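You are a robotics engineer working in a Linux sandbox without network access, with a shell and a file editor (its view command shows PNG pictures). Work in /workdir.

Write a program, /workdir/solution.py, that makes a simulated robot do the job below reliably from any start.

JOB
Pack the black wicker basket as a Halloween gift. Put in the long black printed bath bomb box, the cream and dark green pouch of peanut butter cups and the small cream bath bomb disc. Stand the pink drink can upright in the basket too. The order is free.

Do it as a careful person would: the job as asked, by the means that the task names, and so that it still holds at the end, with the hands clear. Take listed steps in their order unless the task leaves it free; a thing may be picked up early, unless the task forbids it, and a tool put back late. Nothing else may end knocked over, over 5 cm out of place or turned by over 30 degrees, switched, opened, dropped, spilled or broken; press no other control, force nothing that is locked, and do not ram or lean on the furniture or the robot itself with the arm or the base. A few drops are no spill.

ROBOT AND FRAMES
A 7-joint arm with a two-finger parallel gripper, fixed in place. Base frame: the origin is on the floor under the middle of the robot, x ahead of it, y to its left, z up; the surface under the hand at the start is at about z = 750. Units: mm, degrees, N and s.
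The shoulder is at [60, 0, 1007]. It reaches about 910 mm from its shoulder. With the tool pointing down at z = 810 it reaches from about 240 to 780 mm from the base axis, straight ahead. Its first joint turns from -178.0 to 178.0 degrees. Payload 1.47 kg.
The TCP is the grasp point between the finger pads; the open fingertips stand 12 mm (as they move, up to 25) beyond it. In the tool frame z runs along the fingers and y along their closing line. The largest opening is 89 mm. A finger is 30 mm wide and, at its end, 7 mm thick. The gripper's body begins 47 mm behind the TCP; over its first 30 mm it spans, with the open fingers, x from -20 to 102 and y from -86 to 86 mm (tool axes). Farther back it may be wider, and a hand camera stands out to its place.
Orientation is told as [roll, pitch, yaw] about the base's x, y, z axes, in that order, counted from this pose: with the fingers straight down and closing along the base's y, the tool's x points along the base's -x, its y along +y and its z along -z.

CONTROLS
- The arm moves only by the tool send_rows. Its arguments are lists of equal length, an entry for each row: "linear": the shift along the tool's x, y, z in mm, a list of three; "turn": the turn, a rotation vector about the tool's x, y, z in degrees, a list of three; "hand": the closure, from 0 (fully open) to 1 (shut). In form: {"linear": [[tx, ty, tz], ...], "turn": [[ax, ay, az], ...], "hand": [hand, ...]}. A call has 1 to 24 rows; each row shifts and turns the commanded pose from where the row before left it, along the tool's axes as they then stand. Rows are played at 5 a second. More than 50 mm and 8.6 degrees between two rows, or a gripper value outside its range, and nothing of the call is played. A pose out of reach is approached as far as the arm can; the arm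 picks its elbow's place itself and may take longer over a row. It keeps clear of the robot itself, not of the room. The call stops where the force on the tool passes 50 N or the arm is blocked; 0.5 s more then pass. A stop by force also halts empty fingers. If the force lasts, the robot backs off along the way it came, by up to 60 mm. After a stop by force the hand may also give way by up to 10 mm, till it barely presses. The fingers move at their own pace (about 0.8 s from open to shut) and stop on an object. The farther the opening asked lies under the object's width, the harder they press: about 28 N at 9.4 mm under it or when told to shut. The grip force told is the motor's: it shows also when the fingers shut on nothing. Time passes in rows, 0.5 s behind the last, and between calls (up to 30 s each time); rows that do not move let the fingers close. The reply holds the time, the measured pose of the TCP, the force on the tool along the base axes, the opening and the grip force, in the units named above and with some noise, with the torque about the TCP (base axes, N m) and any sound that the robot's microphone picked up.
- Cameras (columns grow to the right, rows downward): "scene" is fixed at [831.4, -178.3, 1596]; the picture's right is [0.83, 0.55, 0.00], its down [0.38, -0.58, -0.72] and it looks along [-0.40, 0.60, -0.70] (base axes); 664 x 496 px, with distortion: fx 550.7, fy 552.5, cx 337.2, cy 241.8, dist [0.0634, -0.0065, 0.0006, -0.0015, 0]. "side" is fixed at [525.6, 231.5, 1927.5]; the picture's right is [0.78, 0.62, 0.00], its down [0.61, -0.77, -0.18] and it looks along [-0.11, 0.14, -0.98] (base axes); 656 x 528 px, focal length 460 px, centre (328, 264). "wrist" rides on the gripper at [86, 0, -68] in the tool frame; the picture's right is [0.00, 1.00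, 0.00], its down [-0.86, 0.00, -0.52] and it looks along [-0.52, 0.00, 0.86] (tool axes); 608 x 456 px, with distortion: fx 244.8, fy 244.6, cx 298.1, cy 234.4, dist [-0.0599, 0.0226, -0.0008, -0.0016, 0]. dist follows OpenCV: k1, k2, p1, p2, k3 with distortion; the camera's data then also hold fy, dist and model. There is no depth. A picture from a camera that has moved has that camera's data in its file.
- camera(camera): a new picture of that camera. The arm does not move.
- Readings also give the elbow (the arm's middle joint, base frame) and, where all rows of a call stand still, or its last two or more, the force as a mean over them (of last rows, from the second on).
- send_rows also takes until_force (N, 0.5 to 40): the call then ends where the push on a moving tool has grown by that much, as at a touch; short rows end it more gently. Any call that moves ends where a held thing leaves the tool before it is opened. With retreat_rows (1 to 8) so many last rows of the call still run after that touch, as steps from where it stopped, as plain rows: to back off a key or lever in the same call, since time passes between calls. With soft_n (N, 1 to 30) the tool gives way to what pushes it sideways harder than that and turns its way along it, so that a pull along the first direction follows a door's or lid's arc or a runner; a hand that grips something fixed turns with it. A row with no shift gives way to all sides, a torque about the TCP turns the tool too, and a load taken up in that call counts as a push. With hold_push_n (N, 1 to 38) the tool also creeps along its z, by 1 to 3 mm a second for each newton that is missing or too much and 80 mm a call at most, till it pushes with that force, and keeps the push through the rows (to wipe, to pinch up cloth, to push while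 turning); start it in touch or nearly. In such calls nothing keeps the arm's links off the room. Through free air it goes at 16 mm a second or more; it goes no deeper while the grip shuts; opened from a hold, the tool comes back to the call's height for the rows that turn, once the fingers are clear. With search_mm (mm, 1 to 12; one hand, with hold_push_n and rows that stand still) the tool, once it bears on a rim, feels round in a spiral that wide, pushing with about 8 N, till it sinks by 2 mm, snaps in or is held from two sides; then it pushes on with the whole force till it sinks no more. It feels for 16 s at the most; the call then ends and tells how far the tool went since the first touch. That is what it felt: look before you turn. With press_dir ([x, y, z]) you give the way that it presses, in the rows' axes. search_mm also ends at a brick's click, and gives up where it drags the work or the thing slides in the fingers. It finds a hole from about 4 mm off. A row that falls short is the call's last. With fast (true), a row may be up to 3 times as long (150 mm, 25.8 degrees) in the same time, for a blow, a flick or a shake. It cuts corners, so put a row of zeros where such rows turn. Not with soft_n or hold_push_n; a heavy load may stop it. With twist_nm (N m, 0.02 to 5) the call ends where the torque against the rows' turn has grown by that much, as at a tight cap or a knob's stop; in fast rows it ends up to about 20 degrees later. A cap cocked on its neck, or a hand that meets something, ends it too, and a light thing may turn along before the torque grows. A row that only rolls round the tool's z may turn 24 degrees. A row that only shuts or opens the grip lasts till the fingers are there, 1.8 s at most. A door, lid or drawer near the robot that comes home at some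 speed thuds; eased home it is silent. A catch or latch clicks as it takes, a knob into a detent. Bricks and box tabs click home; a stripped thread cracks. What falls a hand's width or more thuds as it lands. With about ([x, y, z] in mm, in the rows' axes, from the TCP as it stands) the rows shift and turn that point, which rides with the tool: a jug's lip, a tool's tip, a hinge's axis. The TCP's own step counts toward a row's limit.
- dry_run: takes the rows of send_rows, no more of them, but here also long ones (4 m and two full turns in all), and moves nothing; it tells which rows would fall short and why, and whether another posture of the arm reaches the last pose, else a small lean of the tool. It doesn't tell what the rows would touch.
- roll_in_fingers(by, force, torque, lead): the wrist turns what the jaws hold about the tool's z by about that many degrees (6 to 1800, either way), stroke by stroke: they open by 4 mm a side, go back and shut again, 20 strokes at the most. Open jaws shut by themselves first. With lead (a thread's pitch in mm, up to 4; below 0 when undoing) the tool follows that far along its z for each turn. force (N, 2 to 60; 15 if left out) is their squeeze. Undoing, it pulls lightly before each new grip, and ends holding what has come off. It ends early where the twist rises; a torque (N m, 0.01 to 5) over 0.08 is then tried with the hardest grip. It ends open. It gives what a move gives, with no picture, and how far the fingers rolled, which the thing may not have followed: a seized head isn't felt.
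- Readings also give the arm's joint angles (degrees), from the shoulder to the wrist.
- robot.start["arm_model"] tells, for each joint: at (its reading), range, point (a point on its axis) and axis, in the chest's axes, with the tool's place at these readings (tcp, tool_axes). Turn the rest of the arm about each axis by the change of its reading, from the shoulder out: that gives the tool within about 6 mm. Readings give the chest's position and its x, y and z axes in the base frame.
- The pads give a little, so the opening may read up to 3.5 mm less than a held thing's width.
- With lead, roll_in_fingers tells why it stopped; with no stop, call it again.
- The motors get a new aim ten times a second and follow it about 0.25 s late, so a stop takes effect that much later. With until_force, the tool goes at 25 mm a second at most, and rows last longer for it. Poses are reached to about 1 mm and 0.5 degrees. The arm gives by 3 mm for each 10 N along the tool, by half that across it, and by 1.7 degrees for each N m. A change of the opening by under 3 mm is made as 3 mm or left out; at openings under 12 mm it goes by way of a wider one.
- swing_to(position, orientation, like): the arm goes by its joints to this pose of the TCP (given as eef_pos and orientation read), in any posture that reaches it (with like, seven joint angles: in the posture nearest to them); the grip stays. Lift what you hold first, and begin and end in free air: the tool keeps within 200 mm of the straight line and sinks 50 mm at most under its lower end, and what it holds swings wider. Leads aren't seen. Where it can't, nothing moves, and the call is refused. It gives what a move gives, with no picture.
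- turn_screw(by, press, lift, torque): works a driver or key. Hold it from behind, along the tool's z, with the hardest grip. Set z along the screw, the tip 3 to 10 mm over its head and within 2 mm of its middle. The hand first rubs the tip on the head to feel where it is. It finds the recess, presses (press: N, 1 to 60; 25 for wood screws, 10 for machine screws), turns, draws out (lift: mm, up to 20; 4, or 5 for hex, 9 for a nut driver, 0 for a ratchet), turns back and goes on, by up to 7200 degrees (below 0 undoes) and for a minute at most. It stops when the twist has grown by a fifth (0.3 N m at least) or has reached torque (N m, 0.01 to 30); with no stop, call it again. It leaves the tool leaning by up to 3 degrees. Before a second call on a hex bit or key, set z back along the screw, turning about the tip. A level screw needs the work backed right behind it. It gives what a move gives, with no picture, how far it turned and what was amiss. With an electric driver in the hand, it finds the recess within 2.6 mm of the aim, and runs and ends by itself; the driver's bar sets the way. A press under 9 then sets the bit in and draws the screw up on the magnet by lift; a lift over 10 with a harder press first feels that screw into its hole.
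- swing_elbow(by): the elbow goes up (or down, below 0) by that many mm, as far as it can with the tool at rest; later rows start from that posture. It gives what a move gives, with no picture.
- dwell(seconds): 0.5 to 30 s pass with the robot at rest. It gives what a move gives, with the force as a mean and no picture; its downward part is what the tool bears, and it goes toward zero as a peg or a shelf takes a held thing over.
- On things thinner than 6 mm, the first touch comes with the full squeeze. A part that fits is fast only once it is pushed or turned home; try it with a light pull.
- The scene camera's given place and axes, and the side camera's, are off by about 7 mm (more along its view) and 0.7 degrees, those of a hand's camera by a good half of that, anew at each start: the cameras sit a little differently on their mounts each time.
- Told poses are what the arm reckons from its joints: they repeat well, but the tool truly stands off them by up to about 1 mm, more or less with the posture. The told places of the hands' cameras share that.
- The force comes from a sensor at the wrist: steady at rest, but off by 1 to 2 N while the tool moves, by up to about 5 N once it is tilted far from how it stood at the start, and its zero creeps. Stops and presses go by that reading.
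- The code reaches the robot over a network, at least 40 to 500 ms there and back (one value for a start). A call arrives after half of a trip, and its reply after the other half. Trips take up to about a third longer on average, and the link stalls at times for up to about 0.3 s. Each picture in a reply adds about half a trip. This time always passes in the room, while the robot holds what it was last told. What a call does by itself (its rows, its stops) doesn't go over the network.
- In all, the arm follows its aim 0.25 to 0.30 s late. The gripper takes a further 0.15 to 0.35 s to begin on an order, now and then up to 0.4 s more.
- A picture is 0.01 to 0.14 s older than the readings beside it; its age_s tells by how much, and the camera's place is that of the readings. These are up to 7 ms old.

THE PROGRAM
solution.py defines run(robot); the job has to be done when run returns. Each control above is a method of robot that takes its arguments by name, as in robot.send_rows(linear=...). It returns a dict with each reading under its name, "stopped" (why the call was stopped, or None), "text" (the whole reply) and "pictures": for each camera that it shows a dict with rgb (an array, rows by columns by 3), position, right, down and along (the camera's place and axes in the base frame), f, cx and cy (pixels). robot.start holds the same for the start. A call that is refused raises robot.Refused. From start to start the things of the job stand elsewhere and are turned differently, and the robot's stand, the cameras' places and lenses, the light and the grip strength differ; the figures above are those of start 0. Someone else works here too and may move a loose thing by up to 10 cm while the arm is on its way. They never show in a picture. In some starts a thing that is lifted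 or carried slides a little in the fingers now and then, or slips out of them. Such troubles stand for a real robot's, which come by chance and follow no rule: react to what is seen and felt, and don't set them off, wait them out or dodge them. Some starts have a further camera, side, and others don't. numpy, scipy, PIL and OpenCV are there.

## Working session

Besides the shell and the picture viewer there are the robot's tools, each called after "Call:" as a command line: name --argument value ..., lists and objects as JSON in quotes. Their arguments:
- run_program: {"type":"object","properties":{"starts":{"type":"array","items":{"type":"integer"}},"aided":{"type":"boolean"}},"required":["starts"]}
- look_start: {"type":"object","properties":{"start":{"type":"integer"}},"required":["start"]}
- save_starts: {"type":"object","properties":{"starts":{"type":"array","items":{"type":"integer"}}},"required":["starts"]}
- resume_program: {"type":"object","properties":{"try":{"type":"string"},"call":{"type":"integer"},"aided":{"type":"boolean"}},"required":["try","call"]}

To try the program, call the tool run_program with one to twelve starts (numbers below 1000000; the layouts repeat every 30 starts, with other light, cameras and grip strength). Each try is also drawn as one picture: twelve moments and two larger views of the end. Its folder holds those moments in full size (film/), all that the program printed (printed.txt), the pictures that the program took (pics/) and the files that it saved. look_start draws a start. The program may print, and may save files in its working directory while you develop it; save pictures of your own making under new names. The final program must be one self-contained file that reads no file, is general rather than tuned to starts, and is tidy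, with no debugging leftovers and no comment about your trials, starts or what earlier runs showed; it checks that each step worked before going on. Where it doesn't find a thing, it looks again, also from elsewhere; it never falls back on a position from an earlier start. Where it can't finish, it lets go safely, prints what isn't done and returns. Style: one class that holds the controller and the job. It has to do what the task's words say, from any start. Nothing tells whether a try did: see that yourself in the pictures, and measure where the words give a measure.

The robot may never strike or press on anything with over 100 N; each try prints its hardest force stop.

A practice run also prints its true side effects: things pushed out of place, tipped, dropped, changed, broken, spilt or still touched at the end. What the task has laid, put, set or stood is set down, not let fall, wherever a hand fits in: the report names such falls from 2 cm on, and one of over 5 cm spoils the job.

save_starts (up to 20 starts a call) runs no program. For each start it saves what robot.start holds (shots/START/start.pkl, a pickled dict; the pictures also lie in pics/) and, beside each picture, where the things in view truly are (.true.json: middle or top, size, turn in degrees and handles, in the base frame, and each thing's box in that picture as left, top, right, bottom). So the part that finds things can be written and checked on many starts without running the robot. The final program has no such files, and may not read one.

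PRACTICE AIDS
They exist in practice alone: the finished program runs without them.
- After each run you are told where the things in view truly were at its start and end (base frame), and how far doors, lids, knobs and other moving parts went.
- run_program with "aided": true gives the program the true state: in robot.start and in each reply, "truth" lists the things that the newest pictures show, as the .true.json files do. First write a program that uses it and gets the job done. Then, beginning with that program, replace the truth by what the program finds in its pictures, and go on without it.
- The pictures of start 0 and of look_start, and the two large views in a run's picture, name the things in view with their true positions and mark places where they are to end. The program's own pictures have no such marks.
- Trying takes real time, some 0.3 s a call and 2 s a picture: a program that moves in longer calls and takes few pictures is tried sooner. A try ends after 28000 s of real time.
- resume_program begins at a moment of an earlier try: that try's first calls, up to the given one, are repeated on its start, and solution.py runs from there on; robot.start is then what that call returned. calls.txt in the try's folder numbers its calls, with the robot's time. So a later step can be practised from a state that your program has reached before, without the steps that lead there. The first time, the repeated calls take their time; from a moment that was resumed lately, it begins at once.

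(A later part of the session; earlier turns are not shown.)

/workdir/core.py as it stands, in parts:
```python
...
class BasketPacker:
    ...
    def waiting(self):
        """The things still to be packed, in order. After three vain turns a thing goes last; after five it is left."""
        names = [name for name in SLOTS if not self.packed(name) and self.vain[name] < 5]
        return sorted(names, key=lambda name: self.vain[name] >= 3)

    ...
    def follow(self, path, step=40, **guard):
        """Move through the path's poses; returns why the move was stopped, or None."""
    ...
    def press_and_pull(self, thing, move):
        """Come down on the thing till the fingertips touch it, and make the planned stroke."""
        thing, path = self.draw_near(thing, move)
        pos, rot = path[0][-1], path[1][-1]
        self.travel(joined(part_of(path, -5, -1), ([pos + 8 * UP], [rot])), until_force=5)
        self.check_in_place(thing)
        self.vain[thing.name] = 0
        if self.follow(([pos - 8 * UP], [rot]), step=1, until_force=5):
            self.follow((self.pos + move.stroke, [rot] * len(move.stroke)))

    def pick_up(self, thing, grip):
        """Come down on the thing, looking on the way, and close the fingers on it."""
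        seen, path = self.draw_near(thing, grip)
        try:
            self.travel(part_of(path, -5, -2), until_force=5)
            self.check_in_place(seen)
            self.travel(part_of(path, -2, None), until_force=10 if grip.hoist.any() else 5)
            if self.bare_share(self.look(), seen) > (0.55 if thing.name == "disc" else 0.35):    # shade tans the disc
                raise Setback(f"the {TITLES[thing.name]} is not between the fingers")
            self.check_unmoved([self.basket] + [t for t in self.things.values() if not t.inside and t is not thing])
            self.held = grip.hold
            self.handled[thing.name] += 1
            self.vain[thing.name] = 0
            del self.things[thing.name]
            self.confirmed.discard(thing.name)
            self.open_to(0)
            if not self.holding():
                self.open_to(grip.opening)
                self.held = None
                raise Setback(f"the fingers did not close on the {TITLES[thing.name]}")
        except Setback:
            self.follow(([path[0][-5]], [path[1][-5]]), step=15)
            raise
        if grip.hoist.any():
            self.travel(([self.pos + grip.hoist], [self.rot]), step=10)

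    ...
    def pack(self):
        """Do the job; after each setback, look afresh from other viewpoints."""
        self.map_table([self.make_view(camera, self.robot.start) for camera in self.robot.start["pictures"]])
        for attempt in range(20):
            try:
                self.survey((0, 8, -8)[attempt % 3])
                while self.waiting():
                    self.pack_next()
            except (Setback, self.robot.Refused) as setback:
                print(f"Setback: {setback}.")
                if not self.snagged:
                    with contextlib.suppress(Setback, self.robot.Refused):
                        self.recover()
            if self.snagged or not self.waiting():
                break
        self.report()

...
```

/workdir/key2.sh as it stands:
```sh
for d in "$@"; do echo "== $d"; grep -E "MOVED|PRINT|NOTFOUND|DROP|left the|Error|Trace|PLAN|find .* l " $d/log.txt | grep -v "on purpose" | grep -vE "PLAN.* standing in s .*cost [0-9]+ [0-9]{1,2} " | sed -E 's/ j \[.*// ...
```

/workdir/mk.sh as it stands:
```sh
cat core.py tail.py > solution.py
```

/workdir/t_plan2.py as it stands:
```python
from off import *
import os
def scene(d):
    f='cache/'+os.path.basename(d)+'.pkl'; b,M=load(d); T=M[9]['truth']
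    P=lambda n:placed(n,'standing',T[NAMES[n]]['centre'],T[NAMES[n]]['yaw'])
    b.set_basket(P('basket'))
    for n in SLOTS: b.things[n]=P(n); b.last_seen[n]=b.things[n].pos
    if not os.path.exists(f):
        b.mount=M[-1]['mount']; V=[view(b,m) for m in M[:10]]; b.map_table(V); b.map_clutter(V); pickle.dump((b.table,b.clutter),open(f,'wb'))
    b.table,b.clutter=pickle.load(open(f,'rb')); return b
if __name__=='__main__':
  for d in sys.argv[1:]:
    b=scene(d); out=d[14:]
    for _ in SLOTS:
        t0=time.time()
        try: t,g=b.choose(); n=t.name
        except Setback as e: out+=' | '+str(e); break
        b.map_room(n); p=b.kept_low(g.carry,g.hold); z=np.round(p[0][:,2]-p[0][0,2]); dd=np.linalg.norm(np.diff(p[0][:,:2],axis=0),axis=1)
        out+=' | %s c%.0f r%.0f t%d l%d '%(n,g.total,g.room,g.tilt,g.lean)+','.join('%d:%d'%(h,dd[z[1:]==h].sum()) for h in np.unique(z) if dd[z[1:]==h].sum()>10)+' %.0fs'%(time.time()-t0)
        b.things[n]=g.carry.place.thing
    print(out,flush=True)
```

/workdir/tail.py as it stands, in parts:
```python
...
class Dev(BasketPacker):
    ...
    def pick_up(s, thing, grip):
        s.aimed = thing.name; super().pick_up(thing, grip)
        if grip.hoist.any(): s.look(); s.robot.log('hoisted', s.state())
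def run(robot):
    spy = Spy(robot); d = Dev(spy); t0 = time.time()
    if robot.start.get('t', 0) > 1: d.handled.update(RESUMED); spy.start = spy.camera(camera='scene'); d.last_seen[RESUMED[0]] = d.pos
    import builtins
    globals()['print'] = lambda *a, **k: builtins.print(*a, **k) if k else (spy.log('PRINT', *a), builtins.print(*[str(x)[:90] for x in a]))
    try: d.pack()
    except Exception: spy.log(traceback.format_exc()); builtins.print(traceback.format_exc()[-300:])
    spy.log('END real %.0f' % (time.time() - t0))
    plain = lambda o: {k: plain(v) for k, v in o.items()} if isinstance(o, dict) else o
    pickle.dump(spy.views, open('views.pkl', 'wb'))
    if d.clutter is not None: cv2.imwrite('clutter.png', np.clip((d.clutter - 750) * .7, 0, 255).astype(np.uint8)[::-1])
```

```bash
cd /workdir; for s in 2 3 9; do echo == $s; grep -E "RES|find pouch|PLAN|STOP|before|open_to 0|hoisted|lower|refit 1 pouch|last" runs/074_start$s/log.txt | sed -E 's/ j \[.*//; s/\.0\b//g; s/ +/ /g; s/bare.*ERR/ERR/; s/ tilt None//; s/yaw None//' | cut -c1-170 | awk '/RES knocked/{p=1} p' | head -27; done
```

```text
== 2
[53 99s] RES knocked -1 top at 20 [758, 1, 777]
[80 135s] find pouch l [756. 3.] y6 q0.87-0.19 ERR [-1.4 2.2]  z 777 belief 0.68 next 0.60 lying [754.4 6. ]
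[80 135s] PLAN pouch lying in s z [ 0. -21.] w 3 room 2 cost 42 186
[84 149s] refit 1 pouch l [760. 5.] y8 q0.98-0.47 ERR [2.8 4.1]  z 777 shift 5 turn 2
[86 152s] last pouch l [756. 5.] y8 q0.97-0.54 ERR [-1.3 4.3]  z 777
[88 155s] last pouch l [756. 5.] y8 q0.97-0.72 ERR [-3.3 11.6]  z 778
[89 155s] before tcp [768.7 -68.4 785.4] open 89 f [-1.1, 2.1, 8.2] | at [761, -6, 778] slide [ 1.4 -63.1 -67.2]
[90 158s] open_to 0 tcp [770.8 -72.1 791.2] open 0 f [-2, 0.3, 13.4] | at [775, -46, 779] slide [ 7.8 -27.3 -55.4]
[120 205s] find pouch l [769. 1.] y344 q0.77-0.14 ERR [-2. 0.9]  z 777 belief 0.63 next 0.52 lying [768.9 4.6]
[147 250s] find pouch l [769. 4.] y344 q0.82-0.16 ERR [-2.9 2.9]  z 777 belief 0.65 next 0.54 lying [768. 8.]
[147 250s] PLAN pouch lying in s z [ 17. -30.] w 3 room 2 cost 65 211
[151 266s] refit 1 pouch l [772. 10.] y346 q0.99-0.36 ERR [-1.7 10. ]  z 777 shift 7 turn 2
[153 269s] last pouch l [771. 10.] y346 q0.97-0.26 ERR [-2.6 10. ]  z 777
[154 272s] STOP send_rows row 2: FORCE [755.5, -58.9, 793.8] [-1.5, 0.8, 4.1] open 89.2
[183 318s] find pouch l [771. 1.] y346 q0.84-0.16 ERR [-1.2 1.7]  z 776 belief 0.68 next 0.58 lying [770.7 6.3]
[183 318s] PLAN pouch lying in s z [ 17. -30.] w 3 room 2 cost 65 210
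[187 335s] refit 1 pouch l [773. 7.] y347 q0.97-0.38 ERR [-1. 7.7]  z 776 shift 6 turn 1
[189 338s] last pouch l [773. 7.] y347 q0.95-0.22 ERR [-1. 7.7]  z 776
[190 341s] STOP send_rows row 2: FORCE [758.1, -62.2, 793.5] [-0.5, 0.4, 3.3] open 89.2
[219 384s] find pouch l [771. -0.] y348 q0.78-0.14 ERR [-2.6 2.2]  z 776 belief 0.64 next 0.52 lying [769.8 3.1]
[219 384s] PLAN pouch lying in s z [ 17. -30.] w 3 room 2 cost 65 286
[223 401s] refit 1 pouch l [773. 6.] y350 q0.98-0.33 ERR [-1.4 9.3]  z 776 shift 7 turn 2
[225 404s] last pouch l [772. 7.] y350 q0.97-0.23 ERR [-2.3 9.3]  z 776
[226 407s] STOP send_rows row 2: FORCE [761.9, -63, 794] [-1, 0.2, 3.9] open 89.2
[255 450s] find pouch l [771. 1.] y348 q0.82-0.17 ERR [-3. 3.9]  z 776 belief 0.66 next 0.54 lying [769.5 5.6]
[255 450s] PLAN pouch lying in s z [ 17. -30.] w 3 room 2 cost 65 210
[259 467s] refit 1 pouch l [774. 7.] y350 q0.98-0.32 ERR [-0.7 10.1]  z 776 shift 6 turn 2
== 3
[29 57s] RES knocked -1 top at 112 [739, -274, 773]
[56 95s] find pouch l [ 732. -273.] y117 q0.80-0.21 ERR [4.2 5.2]  z 773 belief 0.60 next 0.55 lying [ 729.9 -273.2]
[56 95s] PLAN pouch lying in s z [-50. -0.] w 3 room 22 cost 28 47
[60 112s] refit 1 pouch l [ 733. -274.] y115 q0.92-0.23 ERR [2. 5.2]  z 773 shift 2 turn -2
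[62 115s] last pouch l [ 732. -273.] y115 q0.91-0.23 ERR [4. 5.3]  z 773
[64 118s] last pouch l [ 732. -273.] y115 q0.92-0.20 ERR [6.6 8.5]  z 773
[65 118s] before tcp [ 801.9 -239.2 784.7] open 89 f [0.4, 1, 5.8] | at [743, -275, 773] slide [ 31.7 68.4 -39.4]
[66 120s] open_to 0 tcp [ 801.6 -240.5 782.6] open 0.7 f [1.2, -0.5, 3.5] | at [759, -273, 774] slide [ 36.9 52.3 -40.4]
[67 124s] STOP send_rows row 14: the held thing left the tool [755.1, -263.4, 898.5] [1.4, -0.6, 1.9] open 0
[96 169s] find pouch l [ 737. -273.] y106 q0.79-0.17 ERR [2.7 8.3]  z 773 belief 0.62 next 0.56 lying [ 735.1 -272.2]
[96 169s] PLAN pouch lying in s z [-50. -9.] w 3 room 14 cost 56 100
[100 183s] refit 1 pouch l [ 740. -273.] y106 q0.88-0.25 ERR [1.7 5.3]  z 773 shift 3 turn 0
[102 186s] last pouch l [ 740. -272.] y106 q0.85-0.10 ERR [2.7 5.3]  z 773
[104 189s] last pouch l [ 740. -272.] y106 q0.87-0.13 ERR [5.8 8.6]  z 773
[105 189s] before tcp [ 812. -249.2 785. ] open 89 f [0.6, 1.3, 5.9] | at [750, -275, 773] slide [ 34.9 67.6 -45.5]
[106 191s] open_to 0 tcp [ 811.8 -250.6 782.4] open 0 f [1, -0.8, 4.2] | at [774, -274, 773] slide [ 38.8 43.6 -43.4]
[136 237s] find pouch l [ 727. -282.] y99 q0.76-0.17 ERR [1.9 8.4]  z 773 belief 0.59 next 0.51 lying [ 726. -282.5]
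[136 237s] PLAN pouch lying in s z [-50. -18.] w 3 room 12 cost 70 125
[140 254s] refit 1 pouch l [ 722. -282.] y102 q0.94-0.24 ERR [ 3.4 13.3]  z 773 shift 5 turn 2
[142 257s] last pouch l [ 722. -283.] y102 q0.88-0.03 ERR [ 2.4 13.3]  z 773
[144 260s] last pouch l [ 722. -283.] y102 q0.92-0.14 ERR [ 7.4 17.4]  z 772
[145 260s] before tcp [ 797. -266.4 787.9] open 89 f [0.2, 2, 7.8] | at [741, -287, 772] slide [ 37. 61. -46.]
[146 262s] open_to 0 tcp [ 796.3 -270.2 785.8] open 0 f [-0.2, -0.7, 6] | at [778, -292, 772] slide [ 41.9 24.6 -37.1]
[176 308s] find pouch l [ 726. -290.] y107 q0.76-0.16 ERR [1.9 7. ]  z 772 belief 0.60 next 0.54 lying [ 724.3 -289.8]
[176 308s] PLAN pouch lying in s z [-50. -9.] w 3 room 18 cost 56 84
[180 323s] refit 1 pouch l [ 728. -291.] y106 q0.84-0.21 ERR [0.9 5. ]  z 772 shift 2 turn -1
[182 326s] last pouch l [ 728. -290.] y106 q0.84-0.06 ERR [1.9 5. ]  z 772
== 9
[29 70s] RES knocked -1 top at 179 [134, -474, 1055]
[56 114s] find pouch s [872. 286.] y145 q0.81-0.55 ERR [ -64.8 -720.5]  z 1056 belief 0.26 next 0.17 standing [ 378.8 -319.8]
[56 114s] PLAN pouch standing in s z [-64. -41.] w 2 room 21 cost 100 196
[60 132s] refit 1 pouch s [892. 304.] y128 q0.75-0.69 ERR [ -55.6 -154.7]  z 914 shift 27 turn -17
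[88 182s] find pouch s [868. 295.] y142 q0.82-0.59 ERR [ -22.3 -728.1]  z 1053 belief 0.34 next 0.28 lying [900.5 321.8]
[88 182s] PLAN pouch standing in s z [-64. -41.] w 2 room 36 cost 101 150
[92 215s] refit 1 pouch s [890. 310.] y128 q0.77-0.69 ERR [ -72. -147.2]  z 913 shift 27 turn -14
[120 266s] find pouch l [908. 315.] y41 q0.92-0.55 ERR [758.1 106.7]  z 1055 belief 0.31 next 0.31 lying [901.6 316.9]
[147 322s] find pouch s [872. 286.] y145 q0.79-0.56 ERR [ -74.9 -716.5]  z 1054 belief 0.35 next 0.31 lying [900.3 315.9]
[147 322s] PLAN pouch standing in s z [-64. -37.] w 2 room 6 cost 94 272
[151 344s] refit 1 pouch s [895. 309.] y129 q0.76-0.67 ERR [ -48.9 -154.6]  z 916 shift 33 turn -17
[179 394s] find pouch s [870. 295.] y144 q0.79-0.61 ERR [ -47.1 -724.1]  z 1053 belief 0.29 next 0.28 lying [901.3 321.3]
[179 394s] PLAN pouch standing in s z [-64. -41.] w 2 room 2 cost 101 274
[183 422s] refit 1 pouch s [892. 309.] y128 q0.77-0.69 ERR [-310.2 -326. ]  z 24 shift 26 turn -15
[185 427s] RES end [445, 355, 20]
```

```bash
cd /workdir && python - <<'E'
for f in ('core.py','core_v11.py'):
    s=open(f).read()
    a="""            self.vain[thing.name] = 0
            del self.things[thing.name]
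"""
    assert s.count(a)==1; s=s.replace(a,"""            del self.things[thing.name]
""")
    a="""            self.follow(([path[0][-5]], [path[1][-5]]), step=15)
            raise
"""
    assert s.count(a)==1; s=s.replace(a,a+"""        self.vain[thing.name] = 0
""")
    open(f,'w').write(s)
E
cp core.py core_hoist.py; cp core_v11.py core.py; cp core.py solution.py; diff core_v10.py core.py | grep -c '^[<>]'; sed -n 15,28p t_mc.py
```

```text
99
    return b
def one(seed):
    b=make(seed); out='%d'%seed; b.idle_looks=1; t0=time.time()
    for _ in range(14):
        if all(b.packed(n) for n in SLOTS): return 'OK '+out+' %.0fs'%(time.time()-t0)
        try: t,g=b.choose(); n=t.name
        except Setback as e:
            if b.idle_looks>=3: return 'FAIL '+out+' | '+str(e)[-20:]+' '+' '.join('%s r%.0f y%.0f'%(n,np.hypot(*(t.pos-SHOULDER)[:2]),wrap(t.yaw-bearing(t.pos))) for n,t in b.things.items() if not t.inside)
            b.idle_looks=3; out+=' | stuck'; continue
        if g.hold is None: b.things[n]=placed(n,t.rest,t.pos+g.stroke[-5]/1.15,t.yaw); b.shifted[n]+=1; out+=' | drag'; continue
        out+=' | %s%s c%.0f r%.0f'%(n,'' if g.inside else ' TABLE',g.total,g.room); b.things[n]=g.carry.place.thing; b.last_seen[n]=b.things[n].pos; b.idle_looks=0
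        if not g.inside: b.shifted[n]+=1; b.idle_looks=1
    return 'LOOP '+out
if __name__=='__main__':
```

```bash
cd /workdir && python - <<'E'
s=open('t_mc.py').read()
s=s.replace("            if b.idle_looks>=3: return","            if not b.waiting(): return").replace("b.idle_looks=3; out+=' | stuck'","out+=' | stuck'").replace("b.last_seen[n]=b.things[n].pos; b.idle_looks=0","b.last_seen[n]=b.things[n].pos; b.vain[n]=0").replace("range(14)","range(20)")
open('t_mc.py','w').write(s)
E
time OMP_NUM_THREADS=1 timeout 200 python t_mc.py 'range(12)' | cut -c1-140 | tail -14
```

```text
OK 0 | disc c15 r35 | box c102 r40 | can c60 r54 | pouch c24 r81 8s
OK 2 | disc c23 r31 | box c112 r68 | can c63 r22 | pouch c41 r98 19s
OK 1 | disc c49 r14 | drag | box c53 r26 | can c56 r31 | pouch c84 r98 31s
OK 3 | disc c16 r53 | box c74 r98 | can c62 r67 | pouch c22 r98 9s
OK 4 | disc c30 r17 | box c57 r98 | can c57 r66 | pouch c30 r98 9s
OK 6 | disc c29 r17 | box c34 r50 | can c68 r61 | pouch c33 r90 9s
OK 5 | disc c67 r12 | box c77 r53 | can c63 r98 | pouch c87 r98 19s
OK 7 | disc c27 r18 | box c53 r98 | can c71 r20 | pouch c24 r87 11s
OK 8 | can c22 r58 | disc c35 r73 | box c47 r98 | pouch c54 r34 15s
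OK 10 | disc c56 r18 | box c20 r84 | can c90 r10 | pouch c27 r98 6s
OK 9 | disc c27 r53 | box c49 r98 | can c59 r27 | pouch c25 r98 18s
OK 11 | disc c19 r98 | box c22 r98 | can c51 r23 | pouch c45 r98 7s
real	1m34.725s
user	2m49.264s
sys	0m6.012s
```

Call:
run_program --starts '[436,437,438,439,440,441,442,443,444,445]'

```text
start 436: the program ran to its end; ended at 314 s after 129 calls; force stops 0; side effects: none; picture: runs/075_start436/film.png
truly, at the start (base frame, mm): black bath bomb box middle [515.0, 622.0, 804.0], turned -162.0 degrees; boo basket middle [378.0, 279.0, 846.0], turned 135.0 degrees; pouch of peanut butter cups middle [767.0, 140.0, 847.0], turned -143.0 degrees; drink can middle [398.0, 680.0, 807.0], turned -140.0 degrees; basket top [378.0, 279.0, 756.0], turned 135.0 degrees; bath bomb disc middle [-15.0, 598.0, 773.0], turned -72.0 degrees
truly, at the end (base frame, mm): black bath bomb box middle [360.0, 272.0, 810.0], turned -54.0 degrees; boo basket middle [378.0, 279.0, 846.0], turned 135.0 degrees; pouch of peanut butter cups middle [469.0, 269.0, 851.0]; drink can middle [373.0, 369.0, 813.0], turned -160.0 degrees; basket top [378.0, 279.0, 756.0], turned 135.0 degrees; bath bomb disc middle [287.0, 287.0, 779.0], turned -45.0 degrees
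truly, parts that move: bath bomb box flap turns from 0 (shut) to 150 (open) degrees: 0 at the start, 0 to 0 on the way, 0 at the end; ink pad lid turns from 0 (shut) to 180 (open) degrees: 180 at the start, 180 to 180 on the way, 180 at the end; kitchen scale tare button slides from 0 (shut) to 2 (open) mm: -0 at the start, -0 to -0 on the way, -0 at the end; pumpkin lamp button slides from 0 (shut) to 2 (open) mm: -0 at the start, -0 to -0 on the way, -0 at the end
The basket is packed.

start 437: the program ran to its end; ended at 292 s after 141 calls; force stops 0; side effects: none; picture: runs/075_start437/film.png
truly, at the start (base frame, mm): black bath bomb box middle [704.0, 525.0, 804.0], turned 31.0 degrees; boo basket middle [414.0, 315.0, 846.0], turned 135.0 degrees; pouch of peanut butter cups middle [816.0, 86.0, 847.0], turned -146.0 degrees; drink can middle [54.0, 657.0, 807.0], turned -13.0 degrees; basket top [414.0, 315.0, 756.0], turned 135.0 degrees; bath bomb disc middle [134.0, 501.0, 773.0], turned -65.0 degrees
truly, at the end (base frame, mm): black bath bomb box middle [404.0, 298.0, 810.0], turned 126.0 degrees; boo basket middle [414.0, 315.0, 846.0], turned 135.0 degrees; pouch of peanut butter cups middle [462.0, 292.0, 845.0]; drink can middle [412.0, 401.0, 813.0], turned -70.0 degrees; basket top [414.0, 315.0, 756.0], turned 135.0 degrees; bath bomb disc middle [321.0, 328.0, 779.0], turned -45.0 degrees; bath bomb box flap middle [329.0, 401.0, 809.0], turned to 0.0 degrees (shut 0.0, open 150.0)
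truly, parts that move: ink pad lid turns from 0 (shut) to 180 (open) degrees: 180 at the start, 180 to 180 on the way, 180 at the end; bath bomb box flap turns from 0 (shut) to 150 (open) degrees: 0 at the start, 0 to 0 on the way, 0 at the end; pumpkin lamp button slides from 0 (shut) to 2 (open) mm: -0 at the start, -0 to -0 on the way, -0 at the end
The basket is packed.

start 438: the program ran to its end; ended at 353 s after 158 calls; force stops 0; side effects: none; picture: runs/075_start438/film.png
truly, at the start (base frame, mm): black bath bomb box middle [636.0, 514.0, 804.0], turned 175.0 degrees; boo basket middle [449.0, 279.0, 846.0], turned 135.0 degrees; pouch of peanut butter cups middle [772.0, 114.0, 847.0], turned 117.0 degrees; drink can middle [387.0, 697.0, 807.0], turned 135.0 degrees; basket top [449.0, 279.0, 756.0], turned 135.0 degrees; bath bomb disc middle [247.0, 448.0, 773.0], turned 87.0 degrees
truly, at the end (base frame, mm): black bath bomb box middle [434.0, 266.0, 810.0], turned -54.0 degrees; boo basket middle [449.0, 279.0, 846.0], turned 135.0 degrees; pouch of peanut butter cups middle [530.0, 252.0, 851.0]; drink can middle [445.0, 365.0, 813.0], turned 96.0 degrees; basket top [449.0, 279.0, 756.0], turned 135.0 degrees; bath bomb disc middle [341.0, 295.0, 779.0], turned 59.0 degrees
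truly, parts that move: bath bomb box flap turns from 0 (shut) to 150 (open) degrees: 0 at the start, 0 to 0 on the way, 0 at the end; ink pad lid turns from 0 (shut) to 180 (open) degrees: 180 at the start, 180 to 180 on the way, 180 at the end; pumpkin lamp button slides from 0 (shut) to 2 (open) mm: -0 at the start, -0 to -0 on the way, -0 at the end
Setback: the drink can is not where it was.
The basket is packed.

start 439: the program ran to its end; ended at 355 s after 159 calls; force stops 0; side effects: none; picture: runs/075_start439/film.png
truly, at the start (base frame, mm): black bath bomb box middle [809.0, -44.0, 804.0], turned 72.0 degrees; boo basket middle [415.0, -20.0, 846.0], turned 90.0 degrees; pouch of peanut butter cups middle [524.0, -309.0, 847.0], turned -170.0 degrees; drink can middle [447.0, 368.0, 807.0], turned -93.0 degrees; basket top [415.0, -20.0, 756.0], turned 90.0 degrees; bath bomb disc middle [337.0, 334.0, 773.0], turned 33.0 degrees
truly, at the end (base frame, mm): black bath bomb box middle [399.0, -28.0, 810.0], turned 80.0 degrees; boo basket middle [415.0, -20.0, 846.0], turned 90.0 degrees; pouch of peanut butter cups middle [470.0, -91.0, 850.0]; drink can middle [474.0, 51.0, 813.0], turned -110.0 degrees; basket top [415.0, -20.0, 756.0], turned 90.0 degrees; bath bomb disc middle [353.0, 65.0, 779.0], turned -180.0 degrees; bath bomb box flap middle [420.0, 97.0, 809.0], turned to 0.0 degrees (shut 0.0, open 150.0)
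truly, parts that move: bath bomb box flap turns from 0 (shut) to 150 (open) degrees: 0 at the start, 0 to 0 on the way, 0 at the end; ink pad lid turns from 0 (shut) to 180 (open) degrees: 180 at the start, 180 to 180 on the way, 180 at the end; pumpkin lamp button slides from 0 (shut) to 2 (open) mm: -0 at the start, -0 to -0 on the way, -0 at the end
Setback: the drink can is not where it was.
The basket is packed.

start 440: the program ran to its end; ended at 262 s after 128 calls; force stops 0; side effects: none; picture: runs/075_start440/film.png
truly, at the start (base frame, mm): black bath bomb box middle [730.0, 435.0, 804.0], turned 107.0 degrees; boo basket middle [484.0, 244.0, 846.0], turned 135.0 degrees; pouch of peanut butter cups middle [845.0, 55.0, 847.0], turned -56.0 degrees; drink can middle [316.0, 480.0, 807.0], turned -24.0 degrees; basket top [484.0, 244.0, 756.0], turned 135.0 degrees; bath bomb disc middle [210.0, 575.0, 773.0], turned 126.0 degrees
truly, at the end (base frame, mm): black bath bomb box middle [471.0, 228.0, 810.0], turned -54.0 degrees; boo basket middle [484.0, 244.0, 846.0], turned 135.0 degrees; pouch of peanut butter cups middle [604.0, 231.0, 845.0]; drink can middle [479.0, 329.0, 813.0], turned 6.0 degrees; basket top [484.0, 244.0, 756.0], turned 135.0 degrees; bath bomb disc middle [395.0, 253.0, 779.0], turned -45.0 degrees; bath bomb box flap middle [545.0, 126.0, 809.0], turned to 0.0 degrees (shut 0.0, open 150.0)
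truly, parts that move: ink pad lid turns from 0 (shut) to 180 (open) degrees: 180 at the start, 180 to 180 on the way, 180 at the end; kitchen scale tare button slides from 0 (shut) to 2 (open) mm: -0 at the start, -0 to -0 on the way, -0 at the end; bath bomb box flap turns from 0 (shut) to 150 (open) degrees: 0 at the start, 0 to 0 on the way, 0 at the end; pumpkin lamp button slides from 0 (shut) to 2 (open) mm: -0 at the start, -0 to -0 on the way, -0 at the end
The basket is packed.

start 441: the program ran to its end; ended at 300 s after 127 calls; force stops 0; side effects: none; picture: runs/075_start441/film.png
truly, at the start (base frame, mm): black bath bomb box middle [628.0, -604.0, 804.0], turned -179.0 degrees; boo basket middle [350.0, -449.0, 846.0], turned 45.0 degrees; pouch of peanut butter cups middle [211.0, -751.0, 847.0], turned 53.0 degrees; drink can middle [641.0, -365.0, 807.0], turned -158.0 degrees; basket top [350.0, -449.0, 756.0], turned 45.0 degrees; bath bomb disc middle [566.0, -144.0, 773.0], turned 177.0 degrees
truly, at the end (base frame, mm): black bath bomb box middle [326.0, -445.0, 810.0], turned -144.0 degrees; boo basket middle [350.0, -449.0, 846.0], turned 45.0 degrees; pouch of peanut butter cups middle [320.0, -538.0, 851.0]; drink can middle [439.0, -443.0, 813.0], turned -97.0 degrees; basket top [350.0, -449.0, 756.0], turned 45.0 degrees; bath bomb disc middle [387.0, -350.0, 779.0], turned 45.0 degrees; bath bomb box flap middle [224.0, -520.0, 809.0], turned to 0.0 degrees (shut 0.0, open 150.0)
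truly, parts that move: bath bomb box flap turns from 0 (shut) to 150 (open) degrees: 0 at the start, 0 to 0 on the way, 0 at the end; ink pad lid turns from 0 (shut) to 180 (open) degrees: 180 at the start, 180 to 180 on the way, 180 at the end
The basket is packed.

start 442: the program ran to its end; ended at 291 s after 126 calls; force stops 0; side effects: none; picture: runs/075_start442/film.png
truly, at the start (base frame, mm): black bath bomb box middle [832.0, -59.0, 804.0], turned 135.0 degrees; boo basket middle [415.0, -120.0, 846.0], turned 90.0 degrees; pouch of peanut butter cups middle [512.0, -436.0, 847.0], turned 87.0 degrees; drink can middle [743.0, 125.0, 807.0], turned -53.0 degrees; basket top [415.0, -120.0, 756.0], turned 90.0 degrees; bath bomb disc middle [352.0, 228.0, 773.0], turned 119.0 degrees
truly, at the end (base frame, mm): black bath bomb box middle [399.0, -114.0, 810.0], turned 81.0 degrees; boo basket middle [415.0, -120.0, 846.0], turned 90.0 degrees; pouch of peanut butter cups middle [461.0, -194.0, 848.0]; drink can middle [477.0, -55.0, 813.0], turned -78.0 degrees; basket top [415.0, -120.0, 756.0], turned 90.0 degrees; bath bomb disc middle [366.0, -42.0, 779.0], turned 90.0 degrees; bath bomb box flap middle [418.0, 11.0, 809.0], turned to 0.0 degrees (shut 0.0, open 150.0)
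truly, parts that move: bath bomb box flap turns from 0 (shut) to 150 (open) degrees: 0 at the start, 0 to 0 on the way, 0 at the end; ink pad lid turns from 0 (shut) to 180 (open) degrees: 180 at the start, 180 to 180 on the way, 180 at the end
The basket is packed.

start 443: the program ran to its end; ended at 277 s after 128 calls; force stops 0; side effects: none; picture: runs/075_start443/film.png
truly, at the start (base frame, mm): black bath bomb box middle [609.0, 571.0, 804.0], turned 37.0 degrees; boo basket middle [449.0, 279.0, 846.0], turned 135.0 degrees; pouch of peanut butter cups middle [810.0, 62.0, 847.0], turned -10.0 degrees; drink can middle [281.0, 544.0, 807.0], turned 129.0 degrees; basket top [449.0, 279.0, 756.0], turned 135.0 degrees; bath bomb disc middle [96.0, 649.0, 773.0], turned -28.0 degrees
truly, at the end (base frame, mm): black bath bomb box middle [429.0, 276.0, 810.0], turned 127.0 degrees; boo basket middle [449.0, 279.0, 846.0], turned 135.0 degrees; pouch of peanut butter cups middle [541.0, 256.0, 851.0]; drink can middle [447.0, 366.0, 813.0], turned 114.0 degrees; basket top [449.0, 279.0, 756.0], turned 135.0 degrees; bath bomb disc middle [343.0, 291.0, 779.0], turned 45.0 degrees; bath bomb box flap middle [353.0, 378.0, 809.0], turned to 0.0 degrees (shut 0.0, open 150.0)
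truly, parts that move: ink pad lid turns from 0 (shut) to 180 (open) degrees: 180 at the start, 180 to 180 on the way, 180 at the end; kitchen scale tare button slides from 0 (shut) to 2 (open) mm: -0 at the start, -0 to -0 on the way, -0 at the end; bath bomb box flap turns from 0 (shut) to 150 (open) degrees: 0 at the start, 0 to 0 on the way, 0 at the end; pumpkin lamp button slides from 0 (shut) to 2 (open) mm: -0 at the start, -0 to -0 on the way, -0 at the end
The basket is packed.

start 444: the program ran to its end; ended at 359 s after 167 calls; force stops 0; side effects: none; picture: runs/075_start444/film.png
truly, at the start (base frame, mm): black bath bomb box middle [646.0, 460.0, 804.0], turned 178.0 degrees; boo basket middle [414.0, 244.0, 846.0], turned 135.0 degrees; pouch of peanut butter cups middle [760.0, 51.0, 847.0], turned -74.0 degrees; drink can middle [95.0, 544.0, 807.0], turned -67.0 degrees; basket top [414.0, 244.0, 756.0], turned 135.0 degrees; bath bomb disc middle [276.0, 585.0, 773.0], turned -17.0 degrees; pouch of crispy chocolates middle [166.0, 682.0, 845.0], turned 123.0 degrees
truly, at the end (base frame, mm): black bath bomb box middle [407.0, 221.0, 810.0], turned -54.0 degrees; boo basket middle [414.0, 244.0, 846.0], turned 135.0 degrees; pouch of peanut butter cups middle [510.0, 219.0, 851.0]; drink can middle [412.0, 326.0, 813.0], turned -105.0 degrees; basket top [414.0, 244.0, 756.0], turned 135.0 degrees; bath bomb disc middle [311.0, 262.0, 779.0], turned 45.0 degrees
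truly, parts that move: bath bomb box flap turns from 0 (shut) to 150 (open) degrees: 0 at the start, 0 to 0 on the way, 0 at the end; ink pad lid turns from 0 (shut) to 180 (open) degrees: 180 at the start, 180 to 180 on the way, 180 at the end
Setback: stopped in row 9: the held thing left the tool; the commanded pose is now the measured one.
The basket is packed.

start 445: the program ran to its end; ended at 282 s after 128 calls; force stops 0; side effects: none; picture: runs/075_start445/film.png
truly, at the start (base frame, mm): black bath bomb box middle [660.0, 538.0, 804.0], turned 30.0 degrees; boo basket middle [414.0, 315.0, 846.0], turned 135.0 degrees; pouch of peanut butter cups middle [707.0, 178.0, 847.0], turned 83.0 degrees; drink can middle [421.0, 742.0, 807.0], turned 102.0 degrees; basket top [414.0, 315.0, 756.0], turned 135.0 degrees; bath bomb disc middle [216.0, 512.0, 773.0], turned -39.0 degrees
truly, at the end (base frame, mm): black bath bomb box middle [401.0, 307.0, 810.0], turned 126.0 degrees; boo basket middle [414.0, 315.0, 846.0], turned 135.0 degrees; pouch of peanut butter cups middle [494.0, 287.0, 851.0]; drink can middle [410.0, 402.0, 813.0], turned 74.0 degrees; basket top [414.0, 315.0, 756.0], turned 135.0 degrees; bath bomb disc middle [306.0, 339.0, 779.0], turned -165.0 degrees; bath bomb box flap middle [326.0, 410.0, 809.0], turned to 0.0 degrees (shut 0.0, open 150.0)
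truly, parts that move: ink pad lid turns from 0 (shut) to 180 (open) degrees: 180 at the start, 180 to 180 on the way, 180 at the end; bath bomb box flap turns from 0 (shut) to 150 (open) degrees: 0 at the start, 0 to 0 on the way, 0 at the end
The basket is packed.
```

```bash
cd /workdir; cp solution.py final_v11.py; python - <<'E'
import numpy as np
from PIL import Image
D={436:((378,279,135),(360,272),(469,269),(373,369),(287,287)),437:((414,315,135),(404,298),(462,292),(412,401),(321,328)),438:((449,279,135),(434,266),(530,252),(445,365),(341,295)),439:((415,-20,90),(399,-28),(470,-91),(474,51),(353,65)),440:((484,244,135),(471,228),(604,231),(479,329),(395,253)),441:((350,-449,45),(326,-445),(320,-538),(439,-443),(387,-350)),442:((415,-120,90),(399,-114),(461,-194),(477,-55),(366,-42)),443:((449,279,135),(429,276),(541,256),(447,366),(343,291)),444:((414,244,135),(407,221),(510,219),(412,326),(311,262)),445:((414,315,135),(401,307),(494,287),(410,402),(306,339))}
for k,(b,*T) in D.items():
    a=np.radians(b[2]); R=np.array([[np.cos(a),np.sin(a)],[-np.sin(a),np.cos(a)]])
    print(k,*['%s %s'%(n,np.round(R@(np.array(t)-b[:2])).astype(int)) for n,t in zip(('box','pouch','can','disc'),T)])
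ims=[Image.open('runs/075_start%d/film.png'%k).crop((690,600,1230,1000)).resize((378,280)) for k in D]
o=Image.new('RGB',(378*4,280*3))
for i,m in enumerate(ims): o.paste(m,(378*(i%4),280*(i//4)))
o.save('v/a.png')
E
```

```text
436 box [ 8 18] pouch [-71 -57] can [ 67 -60] disc [70 59]
437 box [-5 19] pouch [-50 -18] can [ 62 -59] disc [75 57]
438 box [ 1 20] pouch [-76 -38] can [ 64 -58] disc [88 65]
439 box [-8 16] pouch [-71 -55] can [ 71 -59] disc [85 62]
440 box [-2 21] pouch [-94 -76] can [ 64 -57] disc [69 57]
441 box [-14  20] pouch [-84 -42] can [ 67 -59] disc [96 44]
442 box [ 6 16] pouch [-74 -46] can [ 65 -62] disc [78 49]
443 box [12 16] pouch [-81 -49] can [ 63 -60] disc [83 66]
444 box [-11  21] pouch [-86 -50] can [ 59 -57] disc [86 60]
445 box [ 4 15] pouch [-76 -37] can [ 64 -59] disc [93 59]
```

View /workdir/v/a.png

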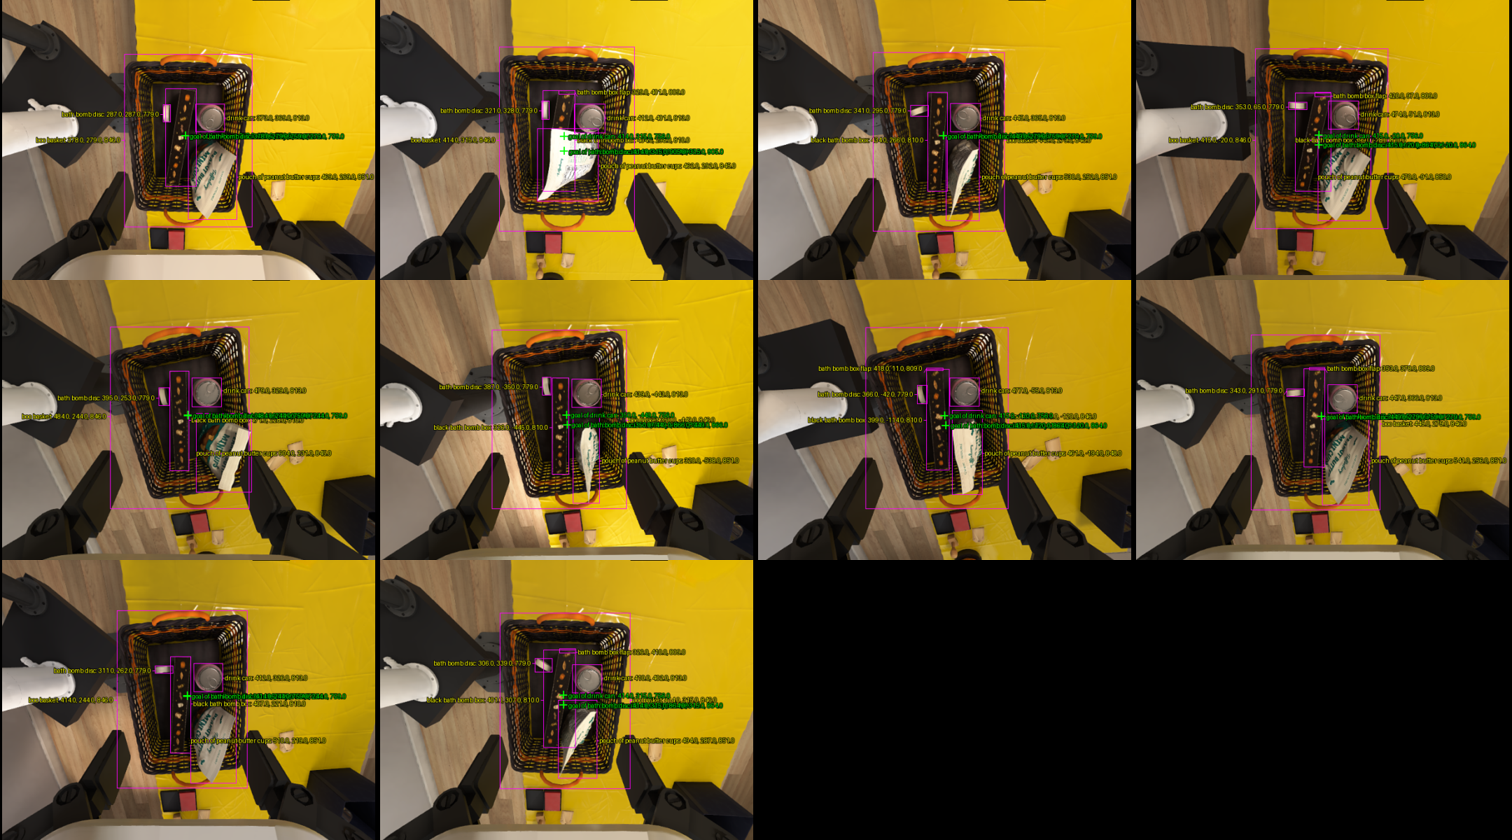

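View /workdir/runs/075_start444/film.png

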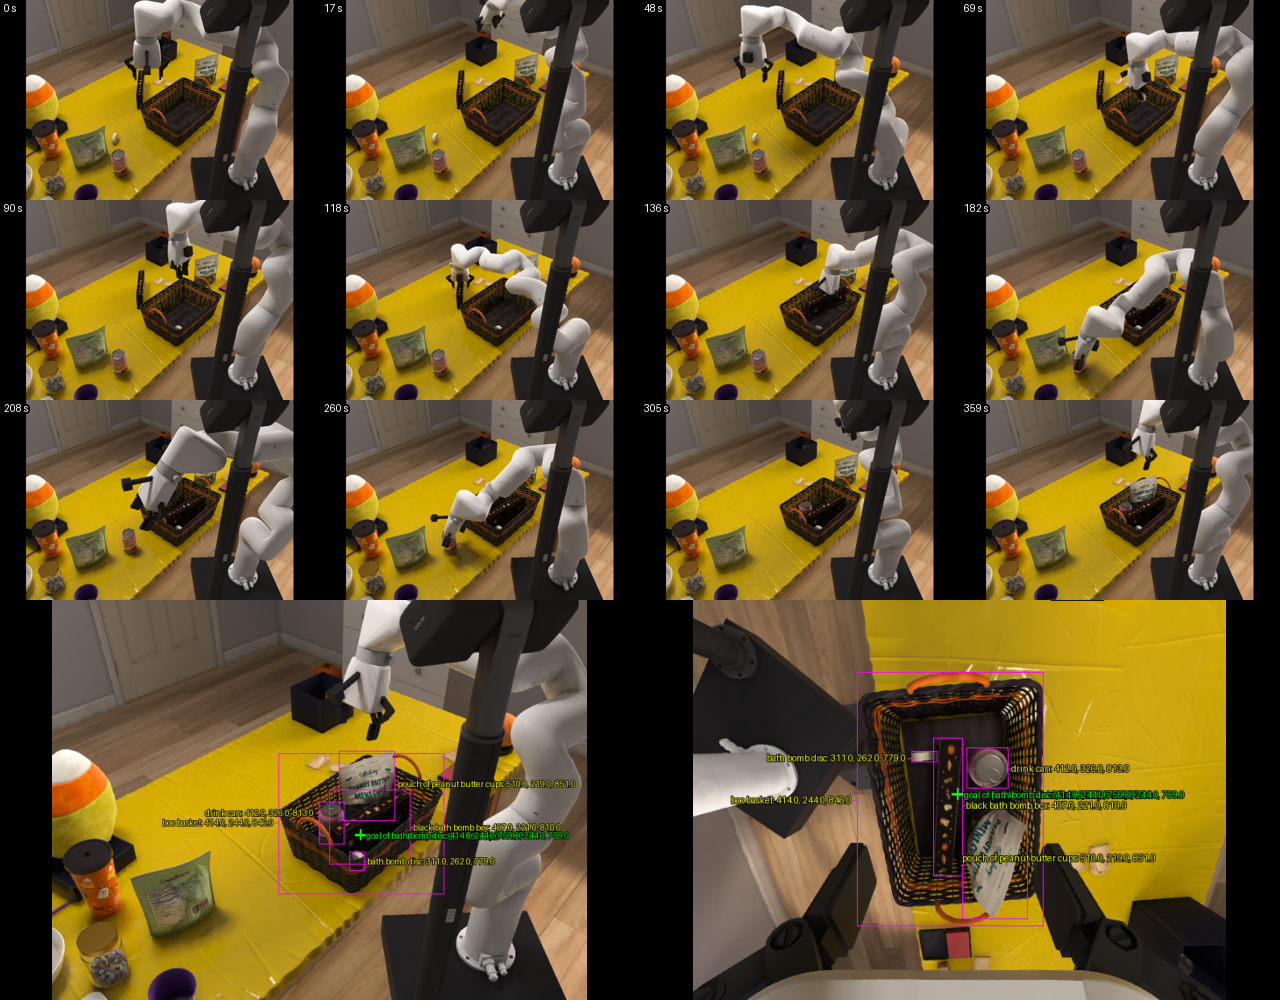

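```bash
cd /workdir && sed -e "s/    if robot.start.get('t', 0) > 1: d.handled.update(RESUMED);/    if robot.start.get('t', 0) > 1: d.vain.update({n: 5 for n in SLOTS if n not in RESUMED}); d.handled.update(RESUMED);/" -e "s/        if grip.hoist.any(): s.look/        if np.any(getattr(grip, 'hoist', 0)): s.look/" -i tail.py && sh mk.sh && python -c "import solution"
```

```text
(no output)
```

Call:
resume_program --try "072_start428" --call 37

```text
start 428: the program ran to its end; ended at 345 s after 177 calls; force stops 0; side effects: bath bomb on the floor; picture: runs/076_start428/film.png
truly, at the start (base frame, mm): black bath bomb box middle [790.0, -140.0, 804.0], turned 37.0 degrees; boo basket middle [415.0, -120.0, 846.0], turned 90.0 degrees; pouch of peanut butter cups middle [384.0, -402.0, 847.0], turned 171.0 degrees; drink can middle [394.0, 344.0, 807.0], turned -123.0 degrees; basket top [415.0, -120.0, 756.0], turned 90.0 degrees; bath bomb disc middle [337.0, 226.0, 773.0], turned 41.0 degrees
truly, at the end (base frame, mm): black bath bomb box middle [790.0, -140.0, 804.0], turned 37.0 degrees; boo basket middle [415.0, -122.0, 846.0], turned 90.0 degrees; pouch of peanut butter cups middle [384.0, -402.0, 847.0], turned 171.0 degrees; drink can middle [394.0, 344.0, 807.0], turned -123.0 degrees; basket top [415.0, -122.0, 756.0], turned 90.0 degrees; bath bomb disc middle [648.0, -7.0, 8.0], turned 8.0 degrees
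truly, parts that move: bath bomb box flap turns from 0 (shut) to 150 (open) degrees: 0 at the start, 0 to 0 on the way, 0 at the end; ink pad lid turns from 0 (shut) to 180 (open) degrees: 180 at the start, 180 to 180 on the way, 180 at the end
Setback: stopped in row 9: the held thing left the tool; the commanded pose is now the mea
Setback: the bath bomb disc was not found.
Setback: the bath bomb disc was not found.
Setback: the bath bomb disc was not found.
Setback: the bath bomb disc was not found.
Setback: the bath bomb disc was not found.
Not done: the bath bomb disc is not packed; the bath bomb box is not packed; the drink can
```

```bash
cd /workdir; grep -vE "find (pouch|can|box|basket)|unmoved" runs/076_start428/log.txt | cut -c1-210 | head -16
```

```text
[27 110s] refit 2 basket s [ 413. -123.] y271 q0.99-0.22 bare0.01 px97237 shift 1 turn -0
[27 110s] find disc l [277. 112.] y0 q0.95-0.24 bare0.03 px2022 belief 0.64 next 0.49 standing [287.4 117.9]
[27 110s] PLAN disc lying in l z [ -9. -33.] w 50 room 22.0 cost 16 29 j [ 36.  -8.   0. 161. -18.  44. -25.] 1s
[31 123s] refit 1 disc l [275. 113.] y0 q0.98-0.09 bare0.01 px2116 shift 2 turn 0
[33 126s] last disc l [276. 112.] y0 q0.94-0.09 bare0.03 px3281
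[35 128s] last disc l [276. 112.] y0 q0.94-0.20 bare0.03 px5465
[36 128s] before tcp [276.  112.4 779.1] open 76.0 f [-0.4, -0.3, -0.2]
[37 131s] open_to 0 tcp [276.  112.6 779.4] open 48.7 f [-0.3, 0.0, -0.2]
[37 131s] LOW 172:22 222:156
[39 134s] STOP send_rows  row 9: the held thing left the tool [291.0, 96.5, 968.3] [-0.3, -0.4, -0.1] open 18.9
[39 134s] SOUND ], [0.0, 0.0, 1.0]] heard: thud stopped in row 9: the held thing left the tool; 
[39 134s] PRINT Setback: stopped in row 9: the held thing left the tool; the commanded pose is now the measured one.
[40 136s] SOUND ], [0.0, 0.0, 1.0]] heard: thud, thud
[68 177s] refit 2 basket s [ 414. -123.] y271 q0.99-0.22 bare0.02 px96916 shift 1 turn 0
[68 177s] NOTFOUND disc s [ 452. -640.] y-28 q0.77-0.44 bare0.09 px1968 belief 0.08 next 0.02 standing [ 675.  -335.7]
[68 177s] PRINT Setback: the bath bomb disc was not found.
```

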